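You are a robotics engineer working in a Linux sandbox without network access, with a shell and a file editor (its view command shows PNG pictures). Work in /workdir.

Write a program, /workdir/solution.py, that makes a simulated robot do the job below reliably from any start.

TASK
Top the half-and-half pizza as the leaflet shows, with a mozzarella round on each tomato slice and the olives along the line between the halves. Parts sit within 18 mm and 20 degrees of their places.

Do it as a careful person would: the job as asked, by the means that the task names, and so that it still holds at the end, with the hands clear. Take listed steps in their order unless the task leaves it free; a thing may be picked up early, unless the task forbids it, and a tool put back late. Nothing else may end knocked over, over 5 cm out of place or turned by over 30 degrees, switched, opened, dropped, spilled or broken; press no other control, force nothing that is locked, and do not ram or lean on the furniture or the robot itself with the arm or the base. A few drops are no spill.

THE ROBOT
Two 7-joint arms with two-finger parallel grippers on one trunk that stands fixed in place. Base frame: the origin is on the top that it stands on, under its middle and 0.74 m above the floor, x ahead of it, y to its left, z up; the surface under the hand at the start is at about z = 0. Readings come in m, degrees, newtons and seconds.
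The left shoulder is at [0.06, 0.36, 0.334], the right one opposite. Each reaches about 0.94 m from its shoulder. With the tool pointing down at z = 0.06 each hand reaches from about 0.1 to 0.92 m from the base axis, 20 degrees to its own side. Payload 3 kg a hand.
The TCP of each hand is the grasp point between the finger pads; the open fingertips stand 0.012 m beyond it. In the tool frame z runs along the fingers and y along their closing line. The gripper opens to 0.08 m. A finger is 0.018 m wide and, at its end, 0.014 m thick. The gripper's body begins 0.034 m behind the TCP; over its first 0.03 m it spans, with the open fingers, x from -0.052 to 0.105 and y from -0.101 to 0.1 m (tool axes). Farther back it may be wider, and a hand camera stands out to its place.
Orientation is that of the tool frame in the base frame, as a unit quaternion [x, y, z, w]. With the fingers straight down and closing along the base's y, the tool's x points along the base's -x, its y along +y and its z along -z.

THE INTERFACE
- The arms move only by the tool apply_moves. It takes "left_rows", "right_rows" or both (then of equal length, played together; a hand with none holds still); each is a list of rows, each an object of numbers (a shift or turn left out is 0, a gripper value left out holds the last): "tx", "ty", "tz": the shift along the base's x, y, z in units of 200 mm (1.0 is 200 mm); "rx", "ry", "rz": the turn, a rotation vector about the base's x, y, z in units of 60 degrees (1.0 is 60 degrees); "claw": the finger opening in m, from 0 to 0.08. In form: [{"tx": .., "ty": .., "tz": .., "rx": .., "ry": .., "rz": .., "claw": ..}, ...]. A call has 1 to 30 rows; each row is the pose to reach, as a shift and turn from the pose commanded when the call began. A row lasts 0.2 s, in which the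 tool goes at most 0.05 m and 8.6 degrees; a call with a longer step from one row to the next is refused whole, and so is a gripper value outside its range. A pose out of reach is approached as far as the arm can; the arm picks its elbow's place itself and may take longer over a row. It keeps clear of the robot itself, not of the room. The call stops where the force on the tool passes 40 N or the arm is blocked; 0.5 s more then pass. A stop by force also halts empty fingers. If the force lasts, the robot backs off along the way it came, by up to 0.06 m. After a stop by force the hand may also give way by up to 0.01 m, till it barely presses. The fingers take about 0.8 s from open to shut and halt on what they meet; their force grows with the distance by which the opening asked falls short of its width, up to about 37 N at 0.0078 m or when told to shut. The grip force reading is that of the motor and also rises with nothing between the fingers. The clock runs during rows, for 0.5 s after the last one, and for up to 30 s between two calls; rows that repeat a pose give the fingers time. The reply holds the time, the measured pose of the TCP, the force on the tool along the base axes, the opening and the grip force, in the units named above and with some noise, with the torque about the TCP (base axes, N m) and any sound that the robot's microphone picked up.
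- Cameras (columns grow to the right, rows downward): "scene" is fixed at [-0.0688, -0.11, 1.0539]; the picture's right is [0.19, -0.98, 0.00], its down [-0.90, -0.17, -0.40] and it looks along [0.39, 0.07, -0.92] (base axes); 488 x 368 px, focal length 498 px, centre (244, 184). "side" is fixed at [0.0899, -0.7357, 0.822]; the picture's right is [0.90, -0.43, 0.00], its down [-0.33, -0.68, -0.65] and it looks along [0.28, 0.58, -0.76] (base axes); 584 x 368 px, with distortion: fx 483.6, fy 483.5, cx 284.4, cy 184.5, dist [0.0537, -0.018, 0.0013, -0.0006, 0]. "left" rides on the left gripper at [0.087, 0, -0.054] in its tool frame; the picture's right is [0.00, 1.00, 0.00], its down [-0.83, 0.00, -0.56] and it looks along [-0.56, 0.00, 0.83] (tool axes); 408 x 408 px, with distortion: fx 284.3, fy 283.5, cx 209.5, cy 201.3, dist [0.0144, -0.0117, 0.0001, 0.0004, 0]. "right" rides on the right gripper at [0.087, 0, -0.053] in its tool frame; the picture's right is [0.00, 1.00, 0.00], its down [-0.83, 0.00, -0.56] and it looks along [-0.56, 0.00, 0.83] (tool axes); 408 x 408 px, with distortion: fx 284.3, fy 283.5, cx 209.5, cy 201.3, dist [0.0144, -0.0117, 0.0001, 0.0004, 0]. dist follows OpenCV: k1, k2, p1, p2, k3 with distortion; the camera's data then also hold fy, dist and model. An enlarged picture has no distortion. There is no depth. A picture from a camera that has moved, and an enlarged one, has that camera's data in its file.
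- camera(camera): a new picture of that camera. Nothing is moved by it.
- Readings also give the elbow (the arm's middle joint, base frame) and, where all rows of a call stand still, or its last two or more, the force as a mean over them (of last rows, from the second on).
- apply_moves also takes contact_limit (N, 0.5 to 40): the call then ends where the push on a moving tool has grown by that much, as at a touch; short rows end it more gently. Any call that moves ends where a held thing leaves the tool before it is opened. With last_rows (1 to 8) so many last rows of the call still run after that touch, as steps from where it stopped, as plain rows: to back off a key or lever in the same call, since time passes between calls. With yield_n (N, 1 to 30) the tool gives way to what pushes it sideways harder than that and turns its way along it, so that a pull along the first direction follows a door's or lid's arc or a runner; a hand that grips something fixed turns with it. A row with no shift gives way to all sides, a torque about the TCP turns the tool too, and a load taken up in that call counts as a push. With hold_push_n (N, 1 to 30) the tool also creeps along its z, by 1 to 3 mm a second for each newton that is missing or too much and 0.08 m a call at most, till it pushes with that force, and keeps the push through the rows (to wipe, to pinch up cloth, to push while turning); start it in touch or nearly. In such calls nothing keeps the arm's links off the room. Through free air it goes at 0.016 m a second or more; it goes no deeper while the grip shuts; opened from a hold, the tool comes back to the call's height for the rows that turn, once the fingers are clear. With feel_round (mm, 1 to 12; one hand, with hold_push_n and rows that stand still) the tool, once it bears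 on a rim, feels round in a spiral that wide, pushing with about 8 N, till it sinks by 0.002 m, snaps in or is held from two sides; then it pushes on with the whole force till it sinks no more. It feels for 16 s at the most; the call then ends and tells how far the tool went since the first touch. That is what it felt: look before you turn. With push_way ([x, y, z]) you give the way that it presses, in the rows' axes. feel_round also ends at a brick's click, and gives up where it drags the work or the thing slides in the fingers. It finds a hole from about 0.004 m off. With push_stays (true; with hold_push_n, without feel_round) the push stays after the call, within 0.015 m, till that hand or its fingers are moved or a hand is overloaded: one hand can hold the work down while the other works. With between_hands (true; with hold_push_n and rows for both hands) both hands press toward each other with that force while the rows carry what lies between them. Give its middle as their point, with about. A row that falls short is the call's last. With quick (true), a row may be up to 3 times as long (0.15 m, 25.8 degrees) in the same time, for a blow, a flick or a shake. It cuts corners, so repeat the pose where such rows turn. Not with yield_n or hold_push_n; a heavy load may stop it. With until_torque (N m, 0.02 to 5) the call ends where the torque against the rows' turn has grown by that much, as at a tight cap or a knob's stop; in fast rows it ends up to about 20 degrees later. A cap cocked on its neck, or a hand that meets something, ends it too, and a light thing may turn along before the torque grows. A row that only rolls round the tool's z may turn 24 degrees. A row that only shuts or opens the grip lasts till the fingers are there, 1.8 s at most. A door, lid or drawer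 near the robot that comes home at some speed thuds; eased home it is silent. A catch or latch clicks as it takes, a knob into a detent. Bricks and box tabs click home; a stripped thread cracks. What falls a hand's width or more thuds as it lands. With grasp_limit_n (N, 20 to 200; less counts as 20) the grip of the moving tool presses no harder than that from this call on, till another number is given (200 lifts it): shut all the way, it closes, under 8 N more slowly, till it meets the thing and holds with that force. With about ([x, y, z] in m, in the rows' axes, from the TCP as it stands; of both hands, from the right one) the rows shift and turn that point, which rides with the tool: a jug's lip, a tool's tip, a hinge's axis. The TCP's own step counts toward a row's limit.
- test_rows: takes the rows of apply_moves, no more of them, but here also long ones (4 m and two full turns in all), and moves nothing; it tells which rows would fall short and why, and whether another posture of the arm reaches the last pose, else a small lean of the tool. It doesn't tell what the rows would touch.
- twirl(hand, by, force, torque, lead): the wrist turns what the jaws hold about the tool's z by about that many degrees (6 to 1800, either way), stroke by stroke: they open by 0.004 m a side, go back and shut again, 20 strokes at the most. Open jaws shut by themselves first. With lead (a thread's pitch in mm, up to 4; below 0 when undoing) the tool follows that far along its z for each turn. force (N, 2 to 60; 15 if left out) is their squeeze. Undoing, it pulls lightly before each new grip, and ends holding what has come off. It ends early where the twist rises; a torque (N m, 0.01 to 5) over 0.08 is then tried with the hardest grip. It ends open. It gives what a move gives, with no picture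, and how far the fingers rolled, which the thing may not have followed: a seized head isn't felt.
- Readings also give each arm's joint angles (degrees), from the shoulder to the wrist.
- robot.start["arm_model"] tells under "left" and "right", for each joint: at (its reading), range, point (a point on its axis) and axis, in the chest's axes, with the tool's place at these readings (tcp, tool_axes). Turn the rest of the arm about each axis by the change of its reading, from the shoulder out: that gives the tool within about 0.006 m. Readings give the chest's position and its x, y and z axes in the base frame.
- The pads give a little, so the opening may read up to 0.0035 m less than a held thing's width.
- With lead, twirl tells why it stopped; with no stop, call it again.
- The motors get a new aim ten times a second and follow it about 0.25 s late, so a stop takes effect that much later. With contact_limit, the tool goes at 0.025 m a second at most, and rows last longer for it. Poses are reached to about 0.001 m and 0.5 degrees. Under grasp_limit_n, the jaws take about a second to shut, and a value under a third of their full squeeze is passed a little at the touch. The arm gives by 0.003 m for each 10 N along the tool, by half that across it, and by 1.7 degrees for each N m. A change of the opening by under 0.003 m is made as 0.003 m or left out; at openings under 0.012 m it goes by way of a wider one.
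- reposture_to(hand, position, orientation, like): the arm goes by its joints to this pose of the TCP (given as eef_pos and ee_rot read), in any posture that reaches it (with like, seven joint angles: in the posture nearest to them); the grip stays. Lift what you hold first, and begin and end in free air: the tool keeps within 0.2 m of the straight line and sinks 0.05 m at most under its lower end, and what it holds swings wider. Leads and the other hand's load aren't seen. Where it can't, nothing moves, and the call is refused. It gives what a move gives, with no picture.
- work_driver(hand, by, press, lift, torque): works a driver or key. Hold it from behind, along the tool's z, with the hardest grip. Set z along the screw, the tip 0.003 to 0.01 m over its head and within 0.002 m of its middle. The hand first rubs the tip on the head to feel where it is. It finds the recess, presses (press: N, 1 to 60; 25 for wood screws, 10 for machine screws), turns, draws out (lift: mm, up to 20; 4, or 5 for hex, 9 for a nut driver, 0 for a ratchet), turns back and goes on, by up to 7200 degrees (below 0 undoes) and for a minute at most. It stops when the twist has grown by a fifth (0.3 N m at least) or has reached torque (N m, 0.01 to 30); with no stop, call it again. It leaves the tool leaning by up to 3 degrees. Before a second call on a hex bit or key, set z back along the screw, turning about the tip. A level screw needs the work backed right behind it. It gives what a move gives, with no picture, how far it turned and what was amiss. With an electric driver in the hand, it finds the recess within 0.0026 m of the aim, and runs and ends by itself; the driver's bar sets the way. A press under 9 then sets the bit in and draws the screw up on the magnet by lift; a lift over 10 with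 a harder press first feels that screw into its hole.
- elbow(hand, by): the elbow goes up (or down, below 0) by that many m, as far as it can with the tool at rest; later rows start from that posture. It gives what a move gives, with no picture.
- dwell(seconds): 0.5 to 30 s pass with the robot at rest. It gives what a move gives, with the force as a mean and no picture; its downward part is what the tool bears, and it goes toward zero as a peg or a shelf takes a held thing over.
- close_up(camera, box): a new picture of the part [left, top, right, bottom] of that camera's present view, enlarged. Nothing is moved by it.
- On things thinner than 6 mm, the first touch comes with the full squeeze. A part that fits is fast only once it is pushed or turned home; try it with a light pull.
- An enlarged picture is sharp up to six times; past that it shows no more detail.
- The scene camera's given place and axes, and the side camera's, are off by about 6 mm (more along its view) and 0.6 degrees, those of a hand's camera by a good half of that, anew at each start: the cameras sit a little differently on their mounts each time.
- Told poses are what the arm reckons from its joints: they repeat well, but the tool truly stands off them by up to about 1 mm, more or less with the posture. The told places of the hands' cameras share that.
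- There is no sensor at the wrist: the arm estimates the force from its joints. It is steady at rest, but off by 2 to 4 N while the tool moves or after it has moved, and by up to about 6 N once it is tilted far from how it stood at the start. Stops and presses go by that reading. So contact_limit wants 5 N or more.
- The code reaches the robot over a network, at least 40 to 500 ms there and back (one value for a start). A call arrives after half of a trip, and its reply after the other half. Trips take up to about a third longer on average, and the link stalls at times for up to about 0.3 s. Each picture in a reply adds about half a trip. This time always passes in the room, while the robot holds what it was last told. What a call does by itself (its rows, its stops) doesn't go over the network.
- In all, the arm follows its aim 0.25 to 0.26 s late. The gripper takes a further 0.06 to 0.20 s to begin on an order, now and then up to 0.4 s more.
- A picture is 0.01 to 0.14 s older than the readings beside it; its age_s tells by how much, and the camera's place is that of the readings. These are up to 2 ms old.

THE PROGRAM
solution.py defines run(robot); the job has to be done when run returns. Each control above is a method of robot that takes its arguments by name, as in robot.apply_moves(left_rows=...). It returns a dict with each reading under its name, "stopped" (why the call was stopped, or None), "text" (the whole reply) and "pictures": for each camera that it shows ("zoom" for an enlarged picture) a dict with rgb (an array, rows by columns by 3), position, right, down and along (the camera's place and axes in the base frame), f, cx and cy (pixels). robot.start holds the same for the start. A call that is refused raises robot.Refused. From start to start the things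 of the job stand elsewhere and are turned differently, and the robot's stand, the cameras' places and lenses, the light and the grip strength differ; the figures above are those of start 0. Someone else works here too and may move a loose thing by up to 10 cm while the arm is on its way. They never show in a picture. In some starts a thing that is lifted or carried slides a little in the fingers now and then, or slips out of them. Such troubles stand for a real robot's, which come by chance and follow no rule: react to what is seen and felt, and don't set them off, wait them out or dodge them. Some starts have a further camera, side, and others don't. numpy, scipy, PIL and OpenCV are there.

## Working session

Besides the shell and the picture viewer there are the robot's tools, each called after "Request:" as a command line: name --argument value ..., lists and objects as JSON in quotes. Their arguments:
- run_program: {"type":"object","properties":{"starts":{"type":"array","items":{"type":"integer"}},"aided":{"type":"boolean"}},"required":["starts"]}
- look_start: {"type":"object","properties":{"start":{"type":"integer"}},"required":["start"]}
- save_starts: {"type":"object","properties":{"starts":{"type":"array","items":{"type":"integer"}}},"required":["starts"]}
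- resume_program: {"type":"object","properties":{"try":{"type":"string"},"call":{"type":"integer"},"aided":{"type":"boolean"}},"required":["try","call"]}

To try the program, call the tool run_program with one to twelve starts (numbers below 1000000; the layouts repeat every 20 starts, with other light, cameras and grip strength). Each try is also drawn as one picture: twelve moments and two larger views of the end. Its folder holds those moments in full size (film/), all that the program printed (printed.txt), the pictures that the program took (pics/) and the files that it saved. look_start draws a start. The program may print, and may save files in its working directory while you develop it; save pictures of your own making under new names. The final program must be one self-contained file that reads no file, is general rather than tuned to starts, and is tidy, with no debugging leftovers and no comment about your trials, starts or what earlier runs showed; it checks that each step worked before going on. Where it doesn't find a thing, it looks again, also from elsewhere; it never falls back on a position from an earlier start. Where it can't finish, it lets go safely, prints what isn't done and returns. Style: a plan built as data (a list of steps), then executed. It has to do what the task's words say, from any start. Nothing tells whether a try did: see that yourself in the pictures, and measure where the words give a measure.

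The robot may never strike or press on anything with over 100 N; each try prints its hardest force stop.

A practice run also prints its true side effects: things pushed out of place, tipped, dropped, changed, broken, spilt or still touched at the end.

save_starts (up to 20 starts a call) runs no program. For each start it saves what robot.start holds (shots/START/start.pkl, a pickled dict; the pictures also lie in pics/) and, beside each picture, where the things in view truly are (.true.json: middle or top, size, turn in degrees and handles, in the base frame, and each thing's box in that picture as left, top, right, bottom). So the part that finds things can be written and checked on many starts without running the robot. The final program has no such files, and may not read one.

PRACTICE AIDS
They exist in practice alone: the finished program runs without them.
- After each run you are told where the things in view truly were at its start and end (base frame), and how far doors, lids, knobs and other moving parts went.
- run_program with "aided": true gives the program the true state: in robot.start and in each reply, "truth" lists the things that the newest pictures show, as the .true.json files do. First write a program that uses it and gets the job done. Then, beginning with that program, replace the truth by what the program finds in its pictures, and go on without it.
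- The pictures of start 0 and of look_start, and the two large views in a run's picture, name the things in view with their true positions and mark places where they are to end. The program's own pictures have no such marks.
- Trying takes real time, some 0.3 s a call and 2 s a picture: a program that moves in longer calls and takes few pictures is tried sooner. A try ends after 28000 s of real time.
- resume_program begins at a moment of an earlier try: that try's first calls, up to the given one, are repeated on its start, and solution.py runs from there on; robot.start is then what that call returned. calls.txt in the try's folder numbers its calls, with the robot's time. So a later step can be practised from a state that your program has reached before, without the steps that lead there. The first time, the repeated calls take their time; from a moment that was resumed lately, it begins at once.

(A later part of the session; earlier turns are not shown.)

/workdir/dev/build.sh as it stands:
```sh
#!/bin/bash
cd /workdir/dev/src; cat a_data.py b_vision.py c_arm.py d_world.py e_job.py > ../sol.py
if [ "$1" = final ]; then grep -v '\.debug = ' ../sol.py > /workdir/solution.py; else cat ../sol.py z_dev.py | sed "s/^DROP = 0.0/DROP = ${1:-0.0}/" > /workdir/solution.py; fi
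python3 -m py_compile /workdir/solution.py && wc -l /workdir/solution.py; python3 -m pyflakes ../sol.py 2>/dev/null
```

```bash
cd /workdir/dev; cat src/e_job.py src/z_dev.py
```

```text
# ------------------------------------------------------------- the work

TILTS = (0, 15, 25, 30, 35, 40)
AMPLE = 0.006        # more clearance than this is no better
FINGER_ROOM = 0.004  # between each open finger and the part
TIP_GAP = 0.0015     # between the fingertips and what the part lies on
PRESSING = 0.25      # the grip force in N that tells of a part between the pads
CARRY_STRIDE = 0.015
ATTEMPTS, ROUNDS = 8, 3


def grip_pose(part, yaw, tilt, hold=PAD):
    """The pose that has a part's middle at this point of the tool, as far as the tips allow."""
    pose = Pose(part.centre, yaw, tilt)
    pose = replace(pose, position=part.centre - pose.rotation.apply(hold))
    return pose.with_tips(max(pose.position[2] - pose.tip_depth, part.foot + TIP_GAP))


def alike(a, b):
    return gap(a.position, b.position) < 0.015 and abs(a.yaw - b.yaw) + abs(a.tilt - b.tilt) < 18


def hand_points(pose, kind):
    finger = finger_points(2 * (kind.radius + FINGER_ROOM))
    return pose.place(np.vstack([finger, finger * MIRROR, HAND_POINTS]))


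class Cook:
    def __init__(self, robot):
        self.robot = robot
        self.left, self.right = self.arms = Arm(robot, "left"), Arm(robot, "right")
        self.world = None
        self.tried = []  # the grips used for the present step; another try prefers others

    # Getting about.

    def arms_for(self, point):
        """Both arms, first the one on whose side of the pizza a point lies."""
        return self.arms if point[1] > self.world.pizza.centre[1] else self.arms[::-1]

    def viewpoint(self, arm, point, height, turn=0, tilt=25):
        """A pose in easy reach from which the hand camera looks at a point."""
        distance, direction = arm.polar(point)
        return Pose(lifted(arm.from_polar(np.clip(distance, 0.3, 0.72), direction), height), direction + turn, tilt)

    def resting_pose(self, arm):
        beside = self.world.pizza.centre + [-0.03, np.copysign(TRAY_OFFSET + 0.02, arm.shoulder[1])]
        return self.viewpoint(arm, beside, 0.22)

    def rest(self, arms):
        """Bring hands up beside the pizza, first the one that makes room."""
        def outward(arm):
            return np.sign(arm.shoulder[1]) * (self.resting_pose(arm).position - arm.pose.position)[1]

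        for arm in sorted(arms, key=outward, reverse=True):
            goal = self.resting_pose(arm)
            if arm.pose.position[2] > goal.position[2] + 0.01:
                arm.travel(arm.pose.over(goal.position))
            if np.linalg.norm(arm.pose.position - goal.position) > 0.01:
                arm.travel(goal)

    def clear_way(self, arm):
        self.rest([other for other in self.arms if other is not arm])

    def can_go(self, arm, goal, *further):
        """Whether the arm can travel to a pose, and on through further ones."""
        poses = arm.trace(arm.route(arm.pose, goal) + list(further))
        return all(self.world.room(hand_points(pose, TOMATO)) > 0 for pose in poses) and arm.can_follow(poses)

    def visit(self, arm, pose):
        """Look from a pose if the arm can get there; gives the view or None."""
        self.clear_way(arm)
        if not self.can_go(arm, pose):
            return None
        arm.travel(pose)
        return arm.view()

    # Looking round.

    def find_pizza(self):
        cameras = [name for name in ("scene", "side", "left", "right") if name in self.robot.start["pictures"]]
        for turn in range(3):
            if turn:
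                for arm in self.arms:
                    arm.move(Pose(lifted(arm.from_polar(0.35, 0), 0.3), -30 * turn * np.sign(arm.shoulder[1]), 0))
            for name in cameras:
                pizza = spot_pizza(View(self.robot.camera(camera=name)["pictures"][name]))
                if pizza is not None:
                    return pizza
        raise Mishap("the pizza is nowhere to be seen")

    def survey_tray(self, arm):
        """Find the tray on an arm's side, and calibrate its camera on the parts there."""
        world, home = self.world, self.resting_pose(arm)
        arm.white = arm.view().white
        for shift in ((0, 0), (-0.1, 0), (0.1, 0), (0, 0.12), (0, -0.12)):
            view = self.visit(arm, self.viewpoint(arm, home.position[:2] + shift, home.position[2]))
            parts = world.parts_in(view) if view else []
            if len(parts) >= 4:
                break
        else:
            raise Mishap(f"no toppings are to be seen on the {arm.side}")
        middle = np.mean([part.centre for part in parts], 0)
        sightings = [(view, parts)]
        for turns in (((0.2, 0, 25), (0.12, 70, 15), (0.08, 0, 15), (0.12, -70, 15)),
                      ((0.16, -45, 25), (0.1, 35, 25), (0.16, 90, 15))):
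            for height, turn, tilt in turns:
                view = self.visit(arm, self.viewpoint(arm, middle, height, turn, tilt))
                if view:
                    sightings.append((view, world.parts_in(view)))
            mount = calibrate(sightings)
            if mount is not None:
                break
        else:
            raise Mishap(f"the {arm.side} camera could not be calibrated")
        arm.mount = mount
        views = [arm.view(view.picture) for view, _ in sightings]
        refined = calibrate([(view, world.parts_in(view)) for view in views])
        arm.mount = mount if refined is None else refined
        views = [arm.view(view.picture) for view in views]
        tray = find_tray(views[1:] + views[:1], middle)
        if tray is not None:
            world.trays.append(tray)
        for view in views:
            world.update(view)

    def survey_pizza(self, arm):
        """Measure the pizza from above, and see what lies on it."""
        world = self.world
        for shift, turn in ((0.02, 0), (-0.03, 35), (-0.03, -35)):
            view = self.visit(arm, self.viewpoint(arm, world.pizza.centre + [shift, 0], 0.2, turn))
            if view is None:
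                continue
            for guess in (world.pizza, spot_pizza(view)):
                if guess is not None:
                    pizza, contrast = fit_pizza(view, fit_pizza(view, guess, 0.012)[0], 0.004)
                    if contrast > 0.35:
                        world.pizza = pizza
                        world.update(view)
                        return
        raise Mishap("the pizza could not be measured")

    def look_for(self, kind, point):
        """Look at a spot from several sides for a part that may have fallen
        there; whether all of its kind are then accounted for."""
        world, arm = self.world, self.arms_for(point)[0]
        views = []
        for height, turn, tilt in ((0.13, 0, 25), (0.12, 60, 10), (0.12, -60, 10), (0.2, 0, 25)):
            view = self.visit(arm, self.viewpoint(arm, point, height, turn, tilt))
            if view:
                views.append(view)
                world.update(view)
                if not world.short_of(kind) and all(map(world.lies_free, world.loose(kind))):
                    return True
        world.take_in_strays(kind, views)
        return not world.short_of(kind)

    def search(self, kind):
        """Look all over the top until all parts of a kind are accounted for."""
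        world = self.world
        for aside in (0.33, 0.07, 0.2, 0.46):
            for arm in self.arms:
                for ahead in (-0.1, 0.06):
                    point = world.pizza.centre + [ahead, np.copysign(aside, arm.shoulder[1])]
                    if self.look_for(kind, point):
                        return

    def sight(self, arm, part):
        """Look at a part again; a Mishap if it is no longer there."""
        for other in self.world.update(arm.view()):
            if other.kind is part.kind and gap(other.centre, part.centre) < 0.005:
                return other
        part.misses = max(part.misses, 1)
        raise Mishap(f"the {part.kind.name} is not where it was")

    # Choosing how to hold.

    def grips(self, arm, part, tilt, moving=None, hold=PAD):
        """Ways to have the fingers round a part at this tilt, as (cost, pose),
        best first. The part being moved is no obstacle, and is taken by a level diameter."""
        direction = arm.polar(part.centre)[1]
        options = []
        for turn in range(-100, 101, 5):
            pose = grip_pose(part, direction + turn, tilt, hold)
            points = hand_points(pose, part.kind)
            clearance = self.world.clearance(points, but=moving)
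            to_base = gap(points, arm.shoulder).min() - BASE_RADIUS
            askew = abs(heading(pose.yaw + 90) @ part.axis[:2]) if part is moving else 0
            if to_base > -0.01 and clearance > -0.002 and askew < 0.3:
                cost = (1000 * (AMPLE - min(clearance, AMPLE)) + 150 * max(0, 0.03 - to_base) + 20 * askew
                        + 0.01 * abs(turn) + 0.06 * tilt + 150 * arm.fold(pose.with_tips(TRAVEL_TIPS))
                        + 3 * sum(alike(pose, other) for other in self.tried))
                options.append((cost, pose))
        return sorted(options, key=lambda option: option[0])

    def reachable(self, arm, options):
        """The best of these grips that the arm can take up, or None."""
        for _, pose in options[:12]:
            above = pose.with_tips(TRAVEL_TIPS)
            if self.can_go(arm, above, pose, above):
                return pose
        return None

    def choose_grip(self, part, target):
        """An arm and its grip on a part, at a tilt with which it can also be laid on its target."""
        for arm in self.arms_for(part.centre):
            self.clear_way(arm)
            choices = [(self.grips(arm, part, tilt, part), self.grips(arm, target, tilt, part)) for tilt in TILTS]
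            for takes, lays in sorted(filter(all, choices), key=lambda choice: choice[0][0][0] + choice[1][0][0]):
                pose = self.reachable(arm, takes)
                if pose and self.reachable(arm, lays):
                    return arm, pose
        part.misses += 1
        raise Mishap(f"no way was found to take the {part.kind.name}")

    # Picking and placing.

    def pinch(self, arm, kind):
        """Close just onto a part, and a little further if the fingers feel nothing."""
        opening = 2 * kind.radius - kind.squeeze
        for _ in range(2):
            arm.close_gently(opening)
            if arm.grip_force() > PRESSING:
                return
            opening = arm.reading("gripper_width") - 0.001
            arm.set_opening(2 * (kind.radius + FINGER_ROOM))
        arm.close_gently(opening)

    def holds(self, arm):
        """Whether the hand feels or sees a part between its fingers."""
        return arm.grip_force() > PRESSING or find_held(arm.view(), arm.carried, arm.pose) is not None

    def pick(self, arm, part, pose):
        world, kind = self.world, part.kind
        planned = world.clearance(hand_points(pose, kind), but=part)
        self.tried.append(pose)
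        arm.travel(pose.with_tips(max(TRAVEL_TIPS, part.top + 0.015)))
        arm.set_opening(2 * (kind.radius + FINGER_ROOM))
        part = self.sight(arm, part)
        arm.lower(grip_pose(part, pose.yaw, pose.tilt).with_tips(part.top + 0.008))
        part = self.sight(arm, part)
        pose = grip_pose(part, pose.yaw, pose.tilt)
        if world.clearance(hand_points(pose, kind), but=part) < min(planned - 0.002, 0.002):
            raise Mishap(f"something is in the way of the {kind.name}")
        arm.lower(pose)
        world.parts.remove(part)
        arm.take_hold(part)
        self.pinch(arm, kind)
        arm.rise()
        if not self.holds(arm):
            raise Mishap(f"the {kind.name} did not come along")

    def set_down(self, arm, pose):
        """Lower the part in the fingers, let go and draw back."""
        try:
            arm.lower(replace(pose, position=pose.position + 0.0005 * UP))
        except Mishap:
            if arm.pose.position[2] > pose.position[2] + 0.008:
                raise
        arm.set_opening(2 * arm.load.kind.radius + 0.005)
        arm.load = None
        arm.move(pose.with_tips(TRAVEL_TIPS + 0.02), 0.012)

    def lay(self, arm, target):
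        """Carry the part in the fingers to its target and set it down as level as can be."""
        world, kind = self.world, target.kind
        options = []
        for tilt in TILTS:
            leaning = replace(target, axis=Pose(target.centre, 0, tilt).rotation.apply(arm.load.axis)).set_on(target.foot)
            options += [(cost + 0.4 * leaning.tilt, pose) for cost, pose in self.grips(arm, leaning, tilt, hold=arm.load.centre)]
        pose = self.reachable(arm, sorted(options, key=lambda option: option[0]))
        if pose is None:
            raise Mishap(f"no way was found to lay the {kind.name} down")
        self.tried.append(pose)
        arm.travel(pose.with_tips(TRAVEL_TIPS), CARRY_STRIDE)
        view = arm.view()
        if find_held(view, arm.carried, arm.pose) is None and arm.grip_force() <= PRESSING:
            raise Mishap(f"the {kind.name} was lost on the way")
        self.debug = fit_pizza(view, world.pizza, 0.004)
        self.set_down(arm, pose)
        world.update(arm.view())

    def recover(self, arm):
        """Put back what the hand still holds; if it has lost it, look back along its way."""
        kind = arm.load.kind
        try:
            if self.holds(arm):
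                arm.travel(arm.taken.with_tips(TRAVEL_TIPS), CARRY_STRIDE)
                self.set_down(arm, arm.taken)
        except Mishap as mishap:
            print(f"Putting the {kind.name} back: {mishap}")
        arm.set_opening(2 * (kind.radius + FINGER_ROOM))
        arm.load = None
        for pose in [arm.pose] + arm.path(arm.pose, arm.taken, 0.15):
            if self.look_for(kind, pose.position):
                return

    def attempt(self, step):
        """Take one part, strays first, to a step's place and see that it is there."""
        world = self.world
        part = max(world.loose(step.kind), key=lambda part: (
            not world.lies_free(part), self.arms_for(part.centre)[0].polar(part.centre)[0]))
        target = world.target_of(step)
        arm, pose = self.choose_grip(part, target)
        try:
            self.pick(arm, part, pose)
            self.lay(arm, target)
        except Mishap as mishap:
            print(f"{step}: {mishap}")
            if arm.load:
                self.recover(arm)
            elif world.short_of(step.kind):
                self.look_for(step.kind, part.centre)
        else:
            if not world.part_of(step):
                self.look_for(step.kind, target.centre)
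        arm.raise_elbow()

    def carry_out(self, step):
        world, self.tried = self.world, []
        for _ in range(ATTEMPTS):
            try:
                if not world.part_of(step) and not world.loose(step.kind):
                    self.search(step.kind)
                if world.part_of(step) or not world.loose(step.kind) or not world.target_of(step):
                    return
                self.attempt(step)
            except Mishap as mishap:
                print(f"{step}: {mishap}")

    def inspect(self):
        """Look the pizza over; a part counts as placed only if it shows now."""
        world = self.world
        world.parts = [part for part in world.parts if gap(part.centre, world.pizza.centre) > BOARD_RADIUS]
        self.survey_pizza(self.right)
        for step in PLAN:
            if not world.part_of(step):
                self.look_for(step.kind, world.place_of(step))

    def work(self):
        self.world = World(self.find_pizza())
        self.rest(self.arms)
        for arm in self.arms:
            self.survey_tray(arm)
        self.survey_pizza(self.left)
        for _ in range(ROUNDS):
            for step in PLAN:
                self.carry_out(step)
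            self.inspect()
            if not self.world.pending():
                break
        self.rest(self.arms)


def run(robot):
    cook = Cook(robot)
    try:
        cook.work()
    except Mishap as mishap:
        print(f"Stopped: {mishap}")
    for step in cook.world.pending() if cook.world else PLAN:
        print(f"Not done: {step}")


# ===== development wrapper =====
import pickle, time, traceback, functools
_run = run
DROP = 0.0
LOG = []; VIEWS = []
def _log(*a): LOG.append(' '.join(str(x) for x in a))
def _f(a, k=1000, n=1): return '[' + ' '.join('%.*f' % (n, x * k) for x in np.ravel(a)) + ']'
def _wrap(cls, name, after=None, before=None):
    f = getattr(cls, name)
    @functools.wraps(f)
    def g(self, *a, **k):
        if before: before(self, *a, **k)
        r = f(self, *a, **k)
        if after: after(self, r, *a, **k)
        return r
    setattr(cls, name, g)
class _Spy:
    def __init__(s, r): s.r = r; s.start = r.start; s.Refused = r.Refused; s.n = 0; s.truth = None; s.clock = 0; s.tests = 0
    def __getattr__(s, name):
        f = getattr(s.r, name)
        def g(**k):
            s.n += 1
            r = f(**k)
            if name == 'test_rows': s.tests += 1
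            if name == 'camera': s.truth = r.get('truth')
            if name == 'elbow': _log('  ELBOW', r['left_elbow'], r['right_elbow'])
            s.clock = r.get('clock', s.clock)
            if r.get('stopped'): _log('  STOP call', s.n, r['stopped'][:150])
            for key in r:
                if 'sound' in key.lower() or 'heard' in key.lower(): _log('  NOTE call', s.n, key, r[key])
            return r
        return g
def run(robot):
    spy = _Spy(robot); t0 = time.process_time()
    def terr(part):
        c = [t for t in (spy.truth or []) if part.kind.name in t['name']]
        if not c: return ''
        t = min(c, key=lambda t: gap(t['centre'], part.centre))
        return 'err' + _f(part.centre - t['centre']) + ' tilt %s' % t.get('tilt') if gap(t['centre'], part.centre) < 0.03 else 'err?'
    def on_view(arm, v, picture=None):
        if picture is None:
            p = dict(v.picture); pose = p.pop('pose'); p['pose'] = (pose.position, pose.yaw, pose.tilt)
            p['rgb'] = cv2.imencode('.png', p['rgb'])[1]
            w = COOK[0].world
            VIEWS.append(dict(call=spy.n, side=arm.side, picture=p, mount=arm.mount, white=arm.white, truth=spy.truth, pizza=(w.pizza.centre, w.pizza.angle), trays=[(t.centre, t.angle) for t in w.trays], parts=[(q.kind.name, q.centre, q.misses) for q in w.parts], tag=traceback.extract_stack()[-3].name))
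    COOK = []
    _wrap(Cook, '__init__', after=lambda c, r, *a: COOK.append(c))
    _wrap(Arm, 'view', after=on_view)
    _wrap(Cook, 'survey_tray', after=lambda c, r, arm: _log('calib', arm.side, _f(arm.mount[:3]), _f(arm.mount[3:], 57.3, 2), calibrate.debug, 'trays', [(_f(t.centre), round(t.angle, 1)) for t in c.world.trays], 'parts', len(c.world.parts)))
    def state(c): return 'pizza ' + _f(c.world.pizza.centre) + ' %.1f' % c.world.pizza.angle + ' placed ' + ' '.join(_f(c.world.part_of(s).centre[:2] - c.world.place_of(s), n=0) + '%.2f' % c.world.part_of(s).score if c.world.part_of(s) else '-' for s in PLAN) + ' loose ' + ' '.join(k.name[:4] + str(len(c.world.loose(k))) for k in KINDS) + ' all %d' % len(c.world.parts)
    _wrap(Cook, 'survey_pizza', after=lambda c, r, arm: _log(state(c)))
    _wrap(Cook, 'work', after=lambda c, r: _log('FINAL', state(c)))
    _wrap(Cook, 'attempt', before=lambda c, step: _log('STEP', step, 'call', spy.n, 't %.0f' % spy.clock))
    _wrap(Cook, 'search', before=lambda c, *a: _log('  SEARCH', spy.n))
    _wrap(Cook, 'look_for', after=lambda c, r, k, p: _log('  LOOKAT', k.name[:4], _f(p[:2], n=0), r, spy.n))
    _wrap(World, 'take_in_strays', after=lambda w, r, k, v: _log('  STRAY', [(_f(p.centre, n=0), round(p.tilt), round(float(p.score), 2), terr(p)) for p in w.loose(k) if not w.lies_free(p)], 'true', [(_f(t['centre'], n=0), t.get('tilt')) for t in spy.truth or [] if k.name in t['name'] and not any(gap(t['centre'], q.centre) < 0.004 for q in w.parts if q.kind is k and not q.misses)]))
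    if DROP:
        rng = np.random.default_rng(int(abs(robot.start['left_eef_pos'][0]) * 1e4)); play = Arm.play; DROPS = []
        def dropping(arm, rows, **k):
            st = [f.name for f in traceback.extract_stack()]
            if arm.load and len(rows) > 4 and 'lay' in st and 'travel' in st and rng.random() < DROP * len(rows) / 20:
                n = int(rng.integers(1, len(rows) - 1)); w = arm.reading('gripper_width')
                play(arm, rows[:n] + [dict(r, claw=w + 0.004) for r in rows[n:n + 2]]); play(arm, [{'claw': w}])
                raise Mishap('DROP injected at ' + _f(arm.pose.position[:2], n=0) + ' r %.0f' % (1000 * gap(arm.pose.position, COOK[0].world.pizza.centre)))
            play(arm, rows, **k)
        Arm.play = dropping
    _wrap(Cook, 'sight', after=lambda c, r, arm, part: _log('  sight', _f(r.centre), '%.2f' % r.score, terr(r)))
    def on_reach(c, r, arm, options):
        if r is None: _log('  UNREACH tilt', options[0][1].tilt if options else None, len(options))
    _wrap(Cook, 'reachable', after=on_reach)
    def on_grip(c, r, part, target):
        arm, r = r
        d, a = arm.polar(part.centre)
        _log('  grip', arm.side, 'r %.3f turn %.0f tilt %d clear %.1f' % (d, r.yaw - a, r.tilt, 1000 * c.world.clearance(hand_points(r, part.kind), but=part)), 'tests', spy.tests)
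    _wrap(Cook, 'choose_grip', after=on_grip)
    _wrap(Arm, 'grip_force', after=lambda arm, r: _log('  force %.2f width %.1f z %.1f' % (r, arm.reading('gripper_width') * 1000, arm.pose.position[2] * 1000)))
    fh = globals()['find_held']
    def held(view, part, pose):
        r = fh(view, part, pose); d = held.debug
        _log('  held', r is not None, '%.2f' % d[0], d[1], _f(d[2])); return r
    globals()['find_held'] = held
    def on_lay(c, r, arm, target, *a):
        q = [p for p in c.world.parts if p.kind is target.kind and gap(p.centre, target.centre) < 0.03]
        _log('  laid turn %.0f' % (arm.pose.yaw - arm.polar(target.centre)[1]), [(_f(p.centre - target.centre), round(float(p.score), 2), terr(p)) for p in q], 'pz', _f(c.debug[0].centre - c.world.pizza.centre), '%.2f' % c.debug[1])
    _wrap(Cook, 'lay', after=on_lay)
    _wrap(Mishap, '__init__', before=lambda m, text: _log('  MISHAP call', spy.n, text[:100]))
    try:
        _run(spy)
    except Exception:
        _log(traceback.format_exc()); print('EXC', traceback.format_exc()[-300:])
    _log('END calls', spy.n, 'cpu %.0f' % (time.process_time() - t0))
    open('log.txt', 'w').write('\n'.join(LOG) + '\n'); pickle.dump(VIEWS, open('views.pkl', 'wb'))
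```

```bash
cd /workdir/dev; ./build.sh; cat summ.py
```

```text
1362 /workdir/solution.py
import sys,glob,re,numpy as np
for d in sorted(sum([glob.glob('/workdir/runs/%s*'%a) for a in sys.argv[1:]],[])):
    try: L=open(d+'/log.txt').read().split('\n')
    except Exception: print(d,'no log'); continue
    print('==',d.split('/')[-1],L[-2])
    step=''; held=[]; forces=[]; errs=[]; sc=[]; pz=[]; laid=[]; tilts=[]; clear=[]
    for l in L:
        if l.startswith('STEP'): step=l[5:9]+' '+l.split(', ')[1].split()[0]
        if re.search('MISHAP|STOP|SEARCH|LOOKAT|->|UNREACH|NOTE|ELBOW|Trace|Error|STRAY',l): print('  ',step,l.strip()[:150])
        if l.startswith('  held'):
            p=l.split(); held.append(float(p[2]))
            if p[1]!='True' or max(abs(float(x)) for x in re.findall(r'-?\d+\.\d',l.split('[')[1]))>3: print('  ',step,l.strip())
        if l.startswith('  force'): forces.append(float(l.split()[1]))
        if l.startswith('  grip'): tilts.append(int(l.split()[7])); clear.append(float(l.split()[9]))
        if l.startswith('  sight'):
            sc.append(float(l.split(']')[1].split()[0]))
            m=re.search(r'err\[(\S+) (\S+)',l)
            if m: errs.append(np.hypot(float(m[1]),float(m[2])))
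        if l.startswith('  laid'):
            m=re.search(r'pz \[(\S+) (\S+)\] (\S+)',l)
            if m: pz.append((np.hypot(float(m[1]),float(m[2])),float(m[3])))
        if l.startswith('FINAL'):
            o=np.array(re.findall(r'\[(-?\d+) (-?\d+)\](\d\.\d+)',l),float); fin='final n %d maxoff %.0f minscore %.2f %s'%(len(o),np.hypot(o[:,0],o[:,1]).max(),o[:,2].min(),l.split('loose')[1]) if len(o) else l
            print('  ',fin)
    if held: print('   held>=%.2f force %.2f..%.2f sight>=%.2f err<=%.1f tilt<=%d clear>=%.1f'%(min(held),min(forces),max(forces),min(sc),max(errs or [0]),max(tilts),min(clear)), 'pz off<=%.1f contrast>=%.2f'%(max(p[0] for p in pz),min(p[1] for p in pz)) if pz else '')
```

Request:
run_program --starts '[12,14,16,19,20,37,28,29,30]' --aided true

```text
start 12: the program ran to its end; ended at 746 s after 557 calls; force stops 0; side effects: none; picture: runs/021_start12/film.png
truly, at the start (base frame, m): calabresa slice middle [0.275, 0.37, 0.009], turned -166.0 degrees; calabresa slice middle [0.34, 0.376, 0.009], turned -105.0 degrees; calabresa slice middle [0.399, 0.38, 0.009], turned -90.0 degrees; calabresa slice middle [0.463, 0.388, 0.009], turned -119.0 degrees; mushroom cap middle [0.308, 0.274, 0.012], turned -155.0 degrees; mushroom cap middle [0.38, 0.279, 0.012], turned 18.0 degrees; mushroom cap middle [0.446, 0.284, 0.012], turned 36.0 degrees; tomato slice middle [0.325, -0.371, 0.009], turned 137.0 degrees; tomato slice middle [0.386, -0.366, 0.009], turned -157.0 degrees; tomato slice middle [0.445, -0.363, 0.009], turned -80.0 degrees; tomato slice middle [0.509, -0.362, 0.009], turned -107.0 degrees; mozzarella round middle [0.321, -0.309, 0.01], turned -65.0 degrees; mozzarella round middle [0.384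, -0.307, 0.01], turned -147.0 degrees; mozzarella round middle [0.446, -0.305, 0.01], turned 75.0 degrees; mozzarella round middle [0.508, -0.302, 0.01], turned 4.0 degrees; black olive middle [0.35, -0.254, 0.014], turned -129.0 degrees
truly, at the end (base frame, m): calabresa slice middle [0.3, 0.057, 0.026], turned 140.0 degrees; calabresa slice middle [0.349, 0.098, 0.026], turned -155.0 degrees; calabresa slice middle [0.411, 0.097, 0.026], turned 175.0 degrees; calabresa slice middle [0.461, 0.057, 0.026], turned -110.0 degrees; mushroom cap middle [0.38, 0.06, 0.029], turned 141.0 degrees; mushroom cap middle [0.42, 0.039, 0.029], turned 36.0 degrees; mushroom cap middle [0.34, 0.039, 0.029], turned 27.0 degrees; tomato slice middle [0.298, -0.034, 0.026], turned 108.0 degrees; tomato slice middle [0.346, -0.075, 0.026], turned -56.0 degrees; tomato slice middle [0.41, -0.076, 0.026], turned 59.0 degrees; tomato slice middle [0.458, -0.036, 0.026], turned -177.0 degrees; mozzarella round middle [0.298, -0.034, 0.037], turned -23.0 degrees; mozzarella round middle [0.347, -0.075, 0.037], turned -88.0 degrees; mozzarella round middle [0.409, -0.075, 0.037], turned 106.0 degrees; mozzarella round middle [0.459, -0.036, 0.037], turned 36.0 degrees; black olive middle [0.281, 0.011, 0.032], turned -80.0 degrees
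mozzarella round at 92 mm, -110 degrees: the mozzarella round did not come along

start 14: the program ran to its end; ended at 797 s after 577 calls; force stops 0; side effects: none; picture: runs/021_start14/film.png
truly, at the start (base frame, m): calabresa slice middle [0.259, 0.404, 0.009], turned 174.0 degrees; calabresa slice middle [0.322, 0.387, 0.009], turned -126.0 degrees; calabresa slice middle [0.379, 0.371, 0.009], turned -110.0 degrees; calabresa slice middle [0.442, 0.355, 0.009], turned -139.0 degrees; mushroom cap middle [0.256, 0.304, 0.012], turned -176.0 degrees; mushroom cap middle [0.325, 0.282, 0.012], turned -3.0 degrees; mushroom cap middle [0.389, 0.264, 0.012], turned 15.0 degrees; tomato slice middle [0.308, -0.369, 0.009], turned 126.0 degrees; tomato slice middle [0.369, -0.376, 0.009], turned -168.0 degrees; tomato slice middle [0.427, -0.384, 0.009], turned -91.0 degrees; tomato slice middle [0.49, -0.395, 0.009], turned -117.0 degrees; mozzarella round middle [0.316, -0.308, 0.01], turned -76.0 degrees; mozzarella round middle [0.378, -0.318, 0.01], turned -158.0 degrees; mozzarella round middle [0.438, -0.327, 0.01], turned 65.0 degrees; mozzarella round middle [0.5, -0.336, 0.01], turned -7.0 degrees; black olive middle [0.354, -0.259, 0.014], turned -140.0 degrees
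truly, at the end (base frame, m): calabresa slice middle [0.3, 0.058, 0.026], turned 139.0 degrees; calabresa slice middle [0.349, 0.097, 0.026], turned -179.0 degrees; calabresa slice middle [0.412, 0.095, 0.026], turned 156.0 degrees; calabresa slice middle [0.462, 0.056, 0.026], turned -126.0 degrees; mushroom cap middle [0.341, 0.038, 0.029], turned -174.0 degrees; mushroom cap middle [0.381, 0.06, 0.029], turned 10.0 degrees; mushroom cap middle [0.419, 0.036, 0.029], turned -91.0 degrees; tomato slice middle [0.299, -0.036, 0.026], turned 102.0 degrees; tomato slice middle [0.345, -0.078, 0.026], turned -153.0 degrees; tomato slice middle [0.411, -0.078, 0.026], turned -34.0 degrees; tomato slice middle [0.459, -0.038, 0.026], turned -174.0 degrees; mozzarella round middle [0.3, -0.035, 0.037], turned -34.0 degrees; mozzarella round middle [0.346, -0.076, 0.037], turned -120.0 degrees; mozzarella round middle [0.411, -0.077, 0.037], turned 98.0 degrees; mozzarella round middle [0.459, -0.037, 0.037], turned 30.0 degrees; black olive middle [0.378, 0.009, 0.032], turned -73.0 degrees

start 16: the program ran to its end; ended at 675 s after 509 calls; force stops 0; side effects: none; picture: runs/021_start16/film.png
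truly, at the start (base frame, m): calabresa slice middle [0.326, 0.36, 0.009], turned -179.0 degrees; calabresa slice middle [0.39, 0.351, 0.009], turned -119.0 degrees; calabresa slice middle [0.449, 0.341, 0.009], turned -104.0 degrees; calabresa slice middle [0.513, 0.333, 0.009], turned -133.0 degrees; mushroom cap middle [0.335, 0.26, 0.012], turned -169.0 degrees; mushroom cap middle [0.406, 0.247, 0.012], turned 4.0 degrees; mushroom cap middle [0.472, 0.236, 0.012], turned 22.0 degrees; tomato slice middle [0.313, -0.401, 0.009], turned 137.0 degrees; tomato slice middle [0.374, -0.396, 0.009], turned -157.0 degrees; tomato slice middle [0.433, -0.393, 0.009], turned -80.0 degrees; tomato slice middle [0.496, -0.392, 0.009], turned -107.0 degrees; mozzarella round middle [0.309, -0.339, 0.01], turned -65.0 degrees; mozzarella round middle [0.372, -0.337, 0.01], turned -147.0 degrees; mozzarella round middle [0.433, -0.335, 0.01], turned 75.0 degrees; mozzarella round middle [0.496, -0.332, 0.01], turned 4.0 degrees; black olive middle [0.338, -0.284, 0.014], turned -129.0 degrees
truly, at the end (base frame, m): calabresa slice middle [0.299, 0.008, 0.026], turned 154.0 degrees; calabresa slice middle [0.349, 0.048, 0.026], turned -169.0 degrees; calabresa slice middle [0.411, 0.046, 0.026], turned 167.0 degrees; calabresa slice middle [0.461, 0.007, 0.026], turned -115.0 degrees; mushroom cap middle [0.34, -0.012, 0.029], turned -167.0 degrees; mushroom cap middle [0.379, 0.009, 0.029], turned -60.0 degrees; mushroom cap middle [0.421, -0.011, 0.029], turned 48.0 degrees; tomato slice middle [0.299, -0.085, 0.026], turned 105.0 degrees; tomato slice middle [0.346, -0.127, 0.026], turned -57.0 degrees; tomato slice middle [0.41, -0.126, 0.026], turned 58.0 degrees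; tomato slice middle [0.459, -0.086, 0.026], turned -173.0 degrees; mozzarella round middle [0.299, -0.086, 0.037], turned -21.0 degrees; mozzarella round middle [0.348, -0.125, 0.037], turned -112.0 degrees; mozzarella round middle [0.411, -0.125, 0.037], turned 106.0 degrees; mozzarella round middle [0.46, -0.085, 0.037], turned 35.0 degrees; black olive middle [0.282, -0.038, 0.032], turned -79.0 degrees

start 19: the program ran to its end; ended at 868 s after 511 calls; force stops 0; side effects: none; picture: runs/021_start19/film.png
truly, at the start (base frame, m): calabresa slice middle [0.264, 0.393, 0.009], turned -177.0 degrees; calabresa slice middle [0.328, 0.387, 0.009], turned -116.0 degrees; calabresa slice middle [0.388, 0.38, 0.009], turned -101.0 degrees; calabresa slice middle [0.452, 0.375, 0.009], turned -130.0 degrees; mushroom cap middle [0.277, 0.293, 0.012], turned -166.0 degrees; mushroom cap middle [0.349, 0.283, 0.012], turned 7.0 degrees; mushroom cap middle [0.415, 0.276, 0.012], turned 25.0 degrees; tomato slice middle [0.206, -0.341, 0.009], turned 135.0 degrees; tomato slice middle [0.267, -0.338, 0.009], turned -159.0 degrees; tomato slice middle [0.326, -0.336, 0.009], turned -82.0 degrees; tomato slice middle [0.39, -0.338, 0.009], turned -108.0 degrees; mozzarella round middle [0.204, -0.279, 0.01], turned -67.0 degrees; mozzarella round middle [0.267, -0.279, 0.01], turned -149.0 degrees; mozzarella round middle [0.329, -0.279, 0.01], turned 73.0 degrees; mozzarella round middle [0.391, -0.278, 0.01], turned 2.0 degrees; black olive middle [0.235, -0.225, 0.014], turned -131.0 degrees
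truly, at the end (base frame, m): calabresa slice middle [0.3, 0.056, 0.026], turned 122.0 degrees; calabresa slice middle [0.348, 0.097, 0.026], turned -169.0 degrees; calabresa slice middle [0.412, 0.098, 0.026], turned 159.0 degrees; calabresa slice middle [0.461, 0.057, 0.026], turned -114.0 degrees; mushroom cap middle [0.34, 0.038, 0.029], turned -163.0 degrees; mushroom cap middle [0.381, 0.059, 0.029], turned -61.0 degrees; mushroom cap middle [0.419, 0.038, 0.029], turned 26.0 degrees; tomato slice middle [0.301, -0.037, 0.026], turned 107.0 degrees; tomato slice middle [0.349, -0.078, 0.026], turned -156.0 degrees; tomato slice middle [0.411, -0.076, 0.026], turned -43.0 degrees; tomato slice middle [0.459, -0.037, 0.026], turned -73.0 degrees; mozzarella round middle [0.301, -0.037, 0.037], turned -43.0 degrees; mozzarella round middle [0.349, -0.078, 0.037], turned -126.0 degrees; mozzarella round middle [0.411, -0.077, 0.037], turned 95.0 degrees; mozzarella round middle [0.459, -0.037, 0.037], turned 28.0 degrees; black olive middle [0.283, 0.01, 0.032], turned -110.0 degrees

start 20: the program ran to its end; ended at 681 s after 499 calls; force stops 0; side effects: none; picture: runs/021_start20/film.png
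truly, at the start (base frame, m): calabresa slice middle [0.241, 0.284, 0.009], turned -168.0 degrees; calabresa slice middle [0.306, 0.288, 0.009], turned -107.0 degrees; calabresa slice middle [0.366, 0.29, 0.009], turned -92.0 degrees; calabresa slice middle [0.43, 0.295, 0.009], turned -121.0 degrees; mushroom cap middle [0.27, 0.187, 0.012], turned -157.0 degrees; mushroom cap middle [0.342, 0.189, 0.012], turned 16.0 degrees; mushroom cap middle [0.409, 0.192, 0.012], turned 34.0 degrees; tomato slice middle [0.329, -0.437, 0.009], turned 135.0 degrees; tomato slice middle [0.39, -0.433, 0.009], turned -159.0 degrees; tomato slice middle [0.45, -0.433, 0.009], turned -82.0 degrees; tomato slice middle [0.513, -0.434, 0.009], turned -109.0 degrees; mozzarella round middle [0.328, -0.375, 0.01], turned -68.0 degrees; mozzarella round middle [0.391, -0.375, 0.01], turned -149.0 degrees; mozzarella round middle [0.452, -0.375, 0.01], turned 73.0 degrees; mozzarella round middle [0.515, -0.374, 0.01], turned 2.0 degrees; black olive middle [0.358, -0.321, 0.014], turned -131.0 degrees
truly, at the end (base frame, m): calabresa slice middle [0.301, -0.042, 0.026], turned 150.0 degrees; calabresa slice middle [0.35, -0.001, 0.026], turned -142.0 degrees; calabresa slice middle [0.413, -0.002, 0.026], turned -175.0 degrees; calabresa slice middle [0.462, -0.044, 0.026], turned -96.0 degrees; mushroom cap middle [0.34, -0.061, 0.029], turned -134.0 degrees; mushroom cap middle [0.381, -0.041, 0.029], turned -35.0 degrees; mushroom cap middle [0.421, -0.061, 0.029], turned 50.0 degrees; tomato slice middle [0.3, -0.134, 0.026], turned -161.0 degrees; tomato slice middle [0.348, -0.175, 0.026], turned -58.0 degrees; tomato slice middle [0.41, -0.177, 0.026], turned 56.0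 degrees; tomato slice middle [0.459, -0.136, 0.026], turned -85.0 degrees; mozzarella round middle [0.3, -0.135, 0.037], turned -21.0 degrees; mozzarella round middle [0.348, -0.176, 0.037], turned -114.0 degrees; mozzarella round middle [0.41, -0.176, 0.037], turned 104.0 degrees; mozzarella round middle [0.46, -0.136, 0.037], turned 33.0 degrees; black olive middle [0.283, -0.088, 0.032], turned 172.0 degrees

start 37: the program ran to its end; ended at 715 s after 526 calls; force stops 0; side effects: none; picture: runs/021_start37/film.png
truly, at the start (base frame, m): calabresa slice middle [0.242, 0.243, 0.009], turned -143.0 degrees; calabresa slice middle [0.3, 0.273, 0.009], turned -83.0 degrees; calabresa slice middle [0.353, 0.3, 0.009], turned -67.0 degrees; calabresa slice middle [0.409, 0.332, 0.009], turned -96.0 degrees; mushroom cap middle [0.309, 0.167, 0.012], turned -132.0 degrees; mushroom cap middle [0.374, 0.199, 0.012], turned 41.0 degrees; mushroom cap middle [0.433, 0.229, 0.012], turned 58.0 degrees; tomato slice middle [0.201, -0.446, 0.009], turned 126.0 degrees; tomato slice middle [0.262, -0.453, 0.009], turned -168.0 degrees; tomato slice middle [0.321, -0.461, 0.009], turned -92.0 degrees; tomato slice middle [0.383, -0.473, 0.009], turned -118.0 degrees; mozzarella round middle [0.21, -0.385, 0.01], turned -77.0 degrees; mozzarella round middle [0.272, -0.395, 0.01], turned -158.0 degrees; mozzarella round middle [0.332, -0.405, 0.01], turned 64.0 degrees; mozzarella round middle [0.394, -0.414, 0.01], turned -7.0 degrees; black olive middle [0.249, -0.336, 0.014], turned -140.0 degrees
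truly, at the end (base frame, m): calabresa slice middle [0.301, -0.043, 0.026], turned 170.0 degrees; calabresa slice middle [0.349, -0.003, 0.026], turned -114.0 degrees; calabresa slice middle [0.413, -0.003, 0.026], turned -141.0 degrees; calabresa slice middle [0.461, -0.045, 0.026], turned -83.0 degrees; mushroom cap middle [0.34, -0.061, 0.029], turned -116.0 degrees; mushroom cap middle [0.381, -0.042, 0.029], turned -14.0 degrees; mushroom cap middle [0.421, -0.064, 0.029], turned 67.0 degrees; tomato slice middle [0.3, -0.135, 0.026], turned -164.0 degrees; tomato slice middle [0.349, -0.178, 0.026], turned -71.0 degrees; tomato slice middle [0.411, -0.178, 0.026], turned 53.0 degrees; tomato slice middle [0.46, -0.137, 0.026], turned -79.0 degrees; mozzarella round middle [0.299, -0.135, 0.037], turned -24.0 degrees; mozzarella round middle [0.35, -0.178, 0.037], turned -117.0 degrees; mozzarella round middle [0.411, -0.178, 0.037], turned 102.0 degrees; mozzarella round middle [0.46, -0.136, 0.037], turned 31.0 degrees; black olive middle [0.285, -0.087, 0.032], turned -93.0 degrees

start 28: the program ran to its end; ended at 848 s after 540 calls; force stops 0; side effects: none; picture: runs/021_start28/film.png
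truly, at the start (base frame, m): calabresa slice middle [0.229, 0.267, 0.009], turned -156.0 degrees; calabresa slice middle [0.292, 0.284, 0.009], turned -95.0 degrees; calabresa slice middle [0.35, 0.298, 0.009], turned -80.0 degrees; calabresa slice middle [0.412, 0.317, 0.009], turned -109.0 degrees; mushroom cap middle [0.277, 0.178, 0.012], turned -145.0 degrees; mushroom cap middle [0.348, 0.195, 0.012], turned 28.0 degrees; mushroom cap middle [0.412, 0.212, 0.012], turned 45.0 degrees; tomato slice middle [0.322, -0.47, 0.009], turned 144.0 degrees; tomato slice middle [0.382, -0.458, 0.009], turned -150.0 degrees; tomato slice middle [0.44, -0.448, 0.009], turned -73.0 degrees; tomato slice middle [0.503, -0.439, 0.009], turned -100.0 degrees; mozzarella round middle [0.311, -0.409, 0.01], turned -59.0 degrees; mozzarella round middle [0.373, -0.4, 0.01], turned -140.0 degrees; mozzarella round middle [0.434, -0.39, 0.01], turned 82.0 degrees; mozzarella round middle [0.495, -0.38, 0.01], turned 11.0 degrees; black olive middle [0.333, -0.351, 0.014], turned -122.0 degrees
truly, at the end (base frame, m): calabresa slice middle [0.3, -0.043, 0.026], turned -146.0 degrees; calabresa slice middle [0.348, -0.003, 0.026], turned -129.0 degrees; calabresa slice middle [0.411, -0.003, 0.026], turned -155.0 degrees; calabresa slice middle [0.461, -0.044, 0.026], turned -108.0 degrees; mushroom cap middle [0.339, -0.061, 0.029], turned -121.0 degrees; mushroom cap middle [0.38, -0.041, 0.029], turned -24.0 degrees; mushroom cap middle [0.421, -0.063, 0.029], turned 59.0 degrees; tomato slice middle [0.3, -0.135, 0.026], turned -165.0 degrees; tomato slice middle [0.347, -0.178, 0.026], turned -61.0 degrees; tomato slice middle [0.411, -0.178, 0.026], turned 57.0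 degrees; tomato slice middle [0.459, -0.138, 0.026], turned -85.0 degrees; mozzarella round middle [0.299, -0.136, 0.037], turned -4.0 degrees; mozzarella round middle [0.348, -0.178, 0.037], turned -101.0 degrees; mozzarella round middle [0.459, -0.137, 0.037], turned 116.0 degrees; mozzarella round middle [0.411, -0.178, 0.037], turned 41.0 degrees; black olive middle [0.282, -0.089, 0.032], turned -58.0 degrees
calabresa slice at 93 mm, 30 degrees: the calabresa slice did not come along

start 29: the program ran to its end; ended at 787 s after 500 calls; force stops 0; side effects: none; picture: runs/021_start29/film.png
truly, at the start (base frame, m): calabresa slice middle [0.231, 0.282, 0.009], turned -169.0 degrees; calabresa slice middle [0.296, 0.285, 0.009], turned -108.0 degrees; calabresa slice middle [0.355, 0.286, 0.009], turned -93.0 degrees; calabresa slice middle [0.42, 0.291, 0.009], turned -122.0 degrees; mushroom cap middle [0.258, 0.185, 0.012], turned -158.0 degrees; mushroom cap middle [0.33, 0.185, 0.012], turned 15.0 degrees; mushroom cap middle [0.397, 0.188, 0.012], turned 33.0 degrees; tomato slice middle [0.307, -0.509, 0.009], turned 156.0 degrees; tomato slice middle [0.364, -0.484, 0.009], turned -138.0 degrees; tomato slice middle [0.418, -0.462, 0.009], turned -62.0 degrees; tomato slice middle [0.478, -0.441, 0.009], turned -88.0 degrees; mozzarella round middle [0.284, -0.451, 0.01], turned -47.0 degrees; mozzarella round middle [0.343, -0.429, 0.01], turned -128.0 degrees; mozzarella round middle [0.4, -0.407, 0.01], turned 94.0 degrees; mozzarella round middle [0.459, -0.385, 0.01], turned 23.0 degrees; black olive middle [0.294, -0.39, 0.014], turned -110.0 degrees
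truly, at the end (base frame, m): calabresa slice middle [0.3, -0.044, 0.026], turned 152.0 degrees; calabresa slice middle [0.349, -0.003, 0.026], turned -142.0 degrees; calabresa slice middle [0.413, -0.004, 0.026], turned -175.0 degrees; calabresa slice middle [0.461, -0.044, 0.026], turned -96.0 degrees; mushroom cap middle [0.34, -0.061, 0.029], turned -127.0 degrees; mushroom cap middle [0.38, -0.042, 0.029], turned -34.0 degrees; mushroom cap middle [0.421, -0.062, 0.029], turned 61.0 degrees; tomato slice middle [0.301, -0.137, 0.026], turned -166.0 degrees; tomato slice middle [0.349, -0.177, 0.026], turned -59.0 degrees; tomato slice middle [0.413, -0.177, 0.026], turned 46.0 degrees; tomato slice middle [0.461, -0.138, 0.026], turned -98.0 degrees; mozzarella round middle [0.302, -0.136, 0.037], turned 18.0 degrees; mozzarella round middle [0.348, -0.176, 0.037], turned -77.0 degrees; mozzarella round middle [0.414, -0.177, 0.037], turned 129.0 degrees; mozzarella round middle [0.461, -0.137, 0.037], turned 55.0 degrees; black olive middle [0.284, -0.09, 0.032], turned -153.0 degrees

start 30: the program ran to its end; ended at 929 s after 528 calls; force stops 0; side effects: none; picture: runs/021_start30/film.png
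truly, at the start (base frame, m): calabresa slice middle [0.22, 0.283, 0.009], turned -177.0 degrees; calabresa slice middle [0.284, 0.276, 0.009], turned -117.0 degrees; calabresa slice middle [0.343, 0.268, 0.009], turned -101.0 degrees; calabresa slice middle [0.408, 0.263, 0.009], turned -130.0 degrees; mushroom cap middle [0.233, 0.182, 0.012], turned -166.0 degrees; mushroom cap middle [0.304, 0.172, 0.012], turned 6.0 degrees; mushroom cap middle [0.37, 0.165, 0.012], turned 24.0 degrees; tomato slice middle [0.303, -0.435, 0.009], turned 121.0 degrees; tomato slice middle [0.363, -0.447, 0.009], turned -173.0 degrees; tomato slice middle [0.421, -0.46, 0.009], turned -96.0 degrees; tomato slice middle [0.482, -0.477, 0.009], turned -122.0 degrees; mozzarella round middle [0.316, -0.375, 0.01], turned -81.0 degrees; mozzarella round middle [0.377, -0.39, 0.01], turned -163.0 degrees; mozzarella round middle [0.437, -0.405, 0.01], turned 59.0 degrees; mozzarella round middle [0.498, -0.419, 0.01], turned -12.0 degrees; black olive middle [0.359, -0.33, 0.014], turned -145.0 degrees
truly, at the end (base frame, m): calabresa slice middle [0.3, -0.045, 0.026], turned 144.0 degrees; calabresa slice middle [0.348, -0.003, 0.026], turned -148.0 degrees; calabresa slice middle [0.411, -0.004, 0.026], turned -170.0 degrees; calabresa slice middle [0.461, -0.044, 0.026], turned -100.0 degrees; mushroom cap middle [0.339, -0.063, 0.029], turned -132.0 degrees; mushroom cap middle [0.379, -0.042, 0.029], turned -37.0 degrees; mushroom cap middle [0.421, -0.063, 0.029], turned 47.0 degrees; tomato slice middle [0.299, -0.135, 0.026], turned 91.0 degrees; tomato slice middle [0.347, -0.177, 0.026], turned -59.0 degrees; tomato slice middle [0.41, -0.177, 0.026], turned 57.0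 degrees; tomato slice middle [0.459, -0.138, 0.026], turned -163.0 degrees; mozzarella round middle [0.299, -0.136, 0.037], turned -34.0 degrees; mozzarella round middle [0.348, -0.177, 0.037], turned -125.0 degrees; mozzarella round middle [0.41, -0.176, 0.037], turned 145.0 degrees; mozzarella round middle [0.459, -0.136, 0.037], turned 25.0 degrees; black olive middle [0.282, -0.091, 0.032], turned -80.0 degrees
```

```bash
cd /workdir/dev; python3 summ.py 021 | grep -v 'held True'
```

```text
== 021_start12 END calls 557 cpu 80
   mush 90 SEARCH 221
   mush 90 LOOKAT mush [279 341] True 230
   toma -70 STOP call 291 stopped in row 1 (right hand): the held thing left the tool; the commanded pose is now the measured one
   mozz -110 held False 0.11 True [-4.5 -0.1 -2.0]
   mozz -110 MISHAP call 414 the mozzarella round did not come along
   mozz -110 held False 0.17 True [-2.5 1.9 -2.7]
   mozz -110 LOOKAT mozz [385 -306] True 423
   oliv 180 LOOKAT cala [413 98] True 549
   oliv 180 LOOKAT oliv [478 11] True 555
   final n 18 maxoff 2 minscore 0.47  cala0 mush0 toma0 mozz0 oliv0 all 18
   held>=0.11 force 0.10..1.70 sight>=0.57 err<=1.7 tilt<=35 clear>=4.6 pz off<=4.6 contrast>=0.35
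== 021_start14 END calls 577 cpu 98
   oliv 0 SEARCH 489
   oliv 0 STRAY [] true []
   oliv 0 LOOKAT oliv [280 339] False 511
   oliv 0 STRAY [] true []
   oliv 0 LOOKAT oliv [440 339] False 524
   oliv 0 LOOKAT oliv [280 -321] True 531
   oliv 180 LOOKAT cala [413 98] True 569
   oliv 180 LOOKAT oliv [477 10] True 575
   final n 18 maxoff 3 minscore 0.39  cala0 mush0 toma0 mozz0 oliv0 all 18
   held>=0.49 force 0.10..2.20 sight>=0.56 err<=1.8 tilt<=35 clear>=5.0 pz off<=4.5 contrast>=0.49
== 021_start16 END calls 509 cpu 71
   toma -150 STOP call 324 stopped in row 1 (right hand): the held thing left the tool; the commanded pose is now the measured one
   oliv 180 LOOKAT cala [413 48] True 507
   final n 18 maxoff 3 minscore 0.44  cala0 mush0 toma0 mozz0 oliv0 all 18
   held>=0.47 force 0.10..2.05 sight>=0.59 err<=1.3 tilt<=35 clear>=4.0 pz off<=5.0 contrast>=0.27
== 021_start19 END calls 511 cpu 77
   oliv 180 LOOKAT cala [412 96] True 503
   oliv 180 LOOKAT oliv [477 8] True 509
   final n 18 maxoff 3 minscore 0.45  cala0 mush0 toma0 mozz0 oliv0 all 18
   held>=0.50 force 0.10..1.95 sight>=0.59 err<=2.0 tilt<=40 clear>=3.4 pz off<=8.5 contrast>=0.11
== 021_start20 END calls 499 cpu 73
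   cala 150 STOP call 152 stopped in row 1 (left hand): the held thing left the tool; the commanded pose is now the measured one
   oliv 180 LOOKAT cala [412 -3] True 497
   final n 18 maxoff 4 minscore 0.43  cala0 mush0 toma0 mozz0 oliv0 all 18
   held>=0.49 force 0.10..1.95 sight>=0.54 err<=2.0 tilt<=40 clear>=0.9 pz off<=3.8 contrast>=0.32
== 021_start28 END calls 540 cpu 74
   cala 30 held False 0.18 True [-1.7 0.8 1.0]
   cala 30 MISHAP call 81 the calabresa slice did not come along
   cala 30 held False 0.20 True [-0.3 1.3 -1.0]
   cala 30 LOOKAT cala [410 317] True 90
   oliv 180 LOOKAT cala [412 -2] True 538
   final n 18 maxoff 3 minscore 0.45  cala0 mush0 toma0 mozz0 oliv0 all 18
   held>=0.18 force 0.00..2.00 sight>=0.51 err<=2.0 tilt<=35 clear>=1.1 pz off<=6.2 contrast>=0.32
== 021_start29 END calls 500 cpu 74
   oliv 180 LOOKAT cala [412 -2] True 492
   oliv 180 LOOKAT oliv [476 -90] True 498
   final n 18 maxoff 4 minscore 0.46  cala0 mush0 toma0 mozz0 oliv0 all 18
   held>=0.54 force 0.30..2.90 sight>=0.58 err<=1.9 tilt<=40 clear>=4.5 pz off<=5.3 contrast>=0.37
== 021_start30 END calls 528 cpu 75
   oliv 180 LOOKAT cala [413 -3] True 526
   final n 18 maxoff 3 minscore 0.40  cala0 mush0 toma0 mozz0 oliv0 all 18
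   held>=0.42 force 0.10..2.25 sight>=0.55 err<=1.3 tilt<=40 clear>=1.4 pz off<=2.9 contrast>=0.39
== 021_start37 END calls 526 cpu 74
   cala 150 STOP call 170 stopped in row 1 (left hand): the held thing left the tool; the commanded pose is now the measured one
   oliv 180 LOOKAT cala [411 -2] True 524
   final n 18 maxoff 4 minscore 0.49  cala0 mush0 toma0 mozz0 oliv0 all 18
   held>=0.50 force 0.20..1.35 sight>=0.63 err<=2.2 tilt<=40 clear>=3.1 pz off<=6.0 contrast>=0.22
```

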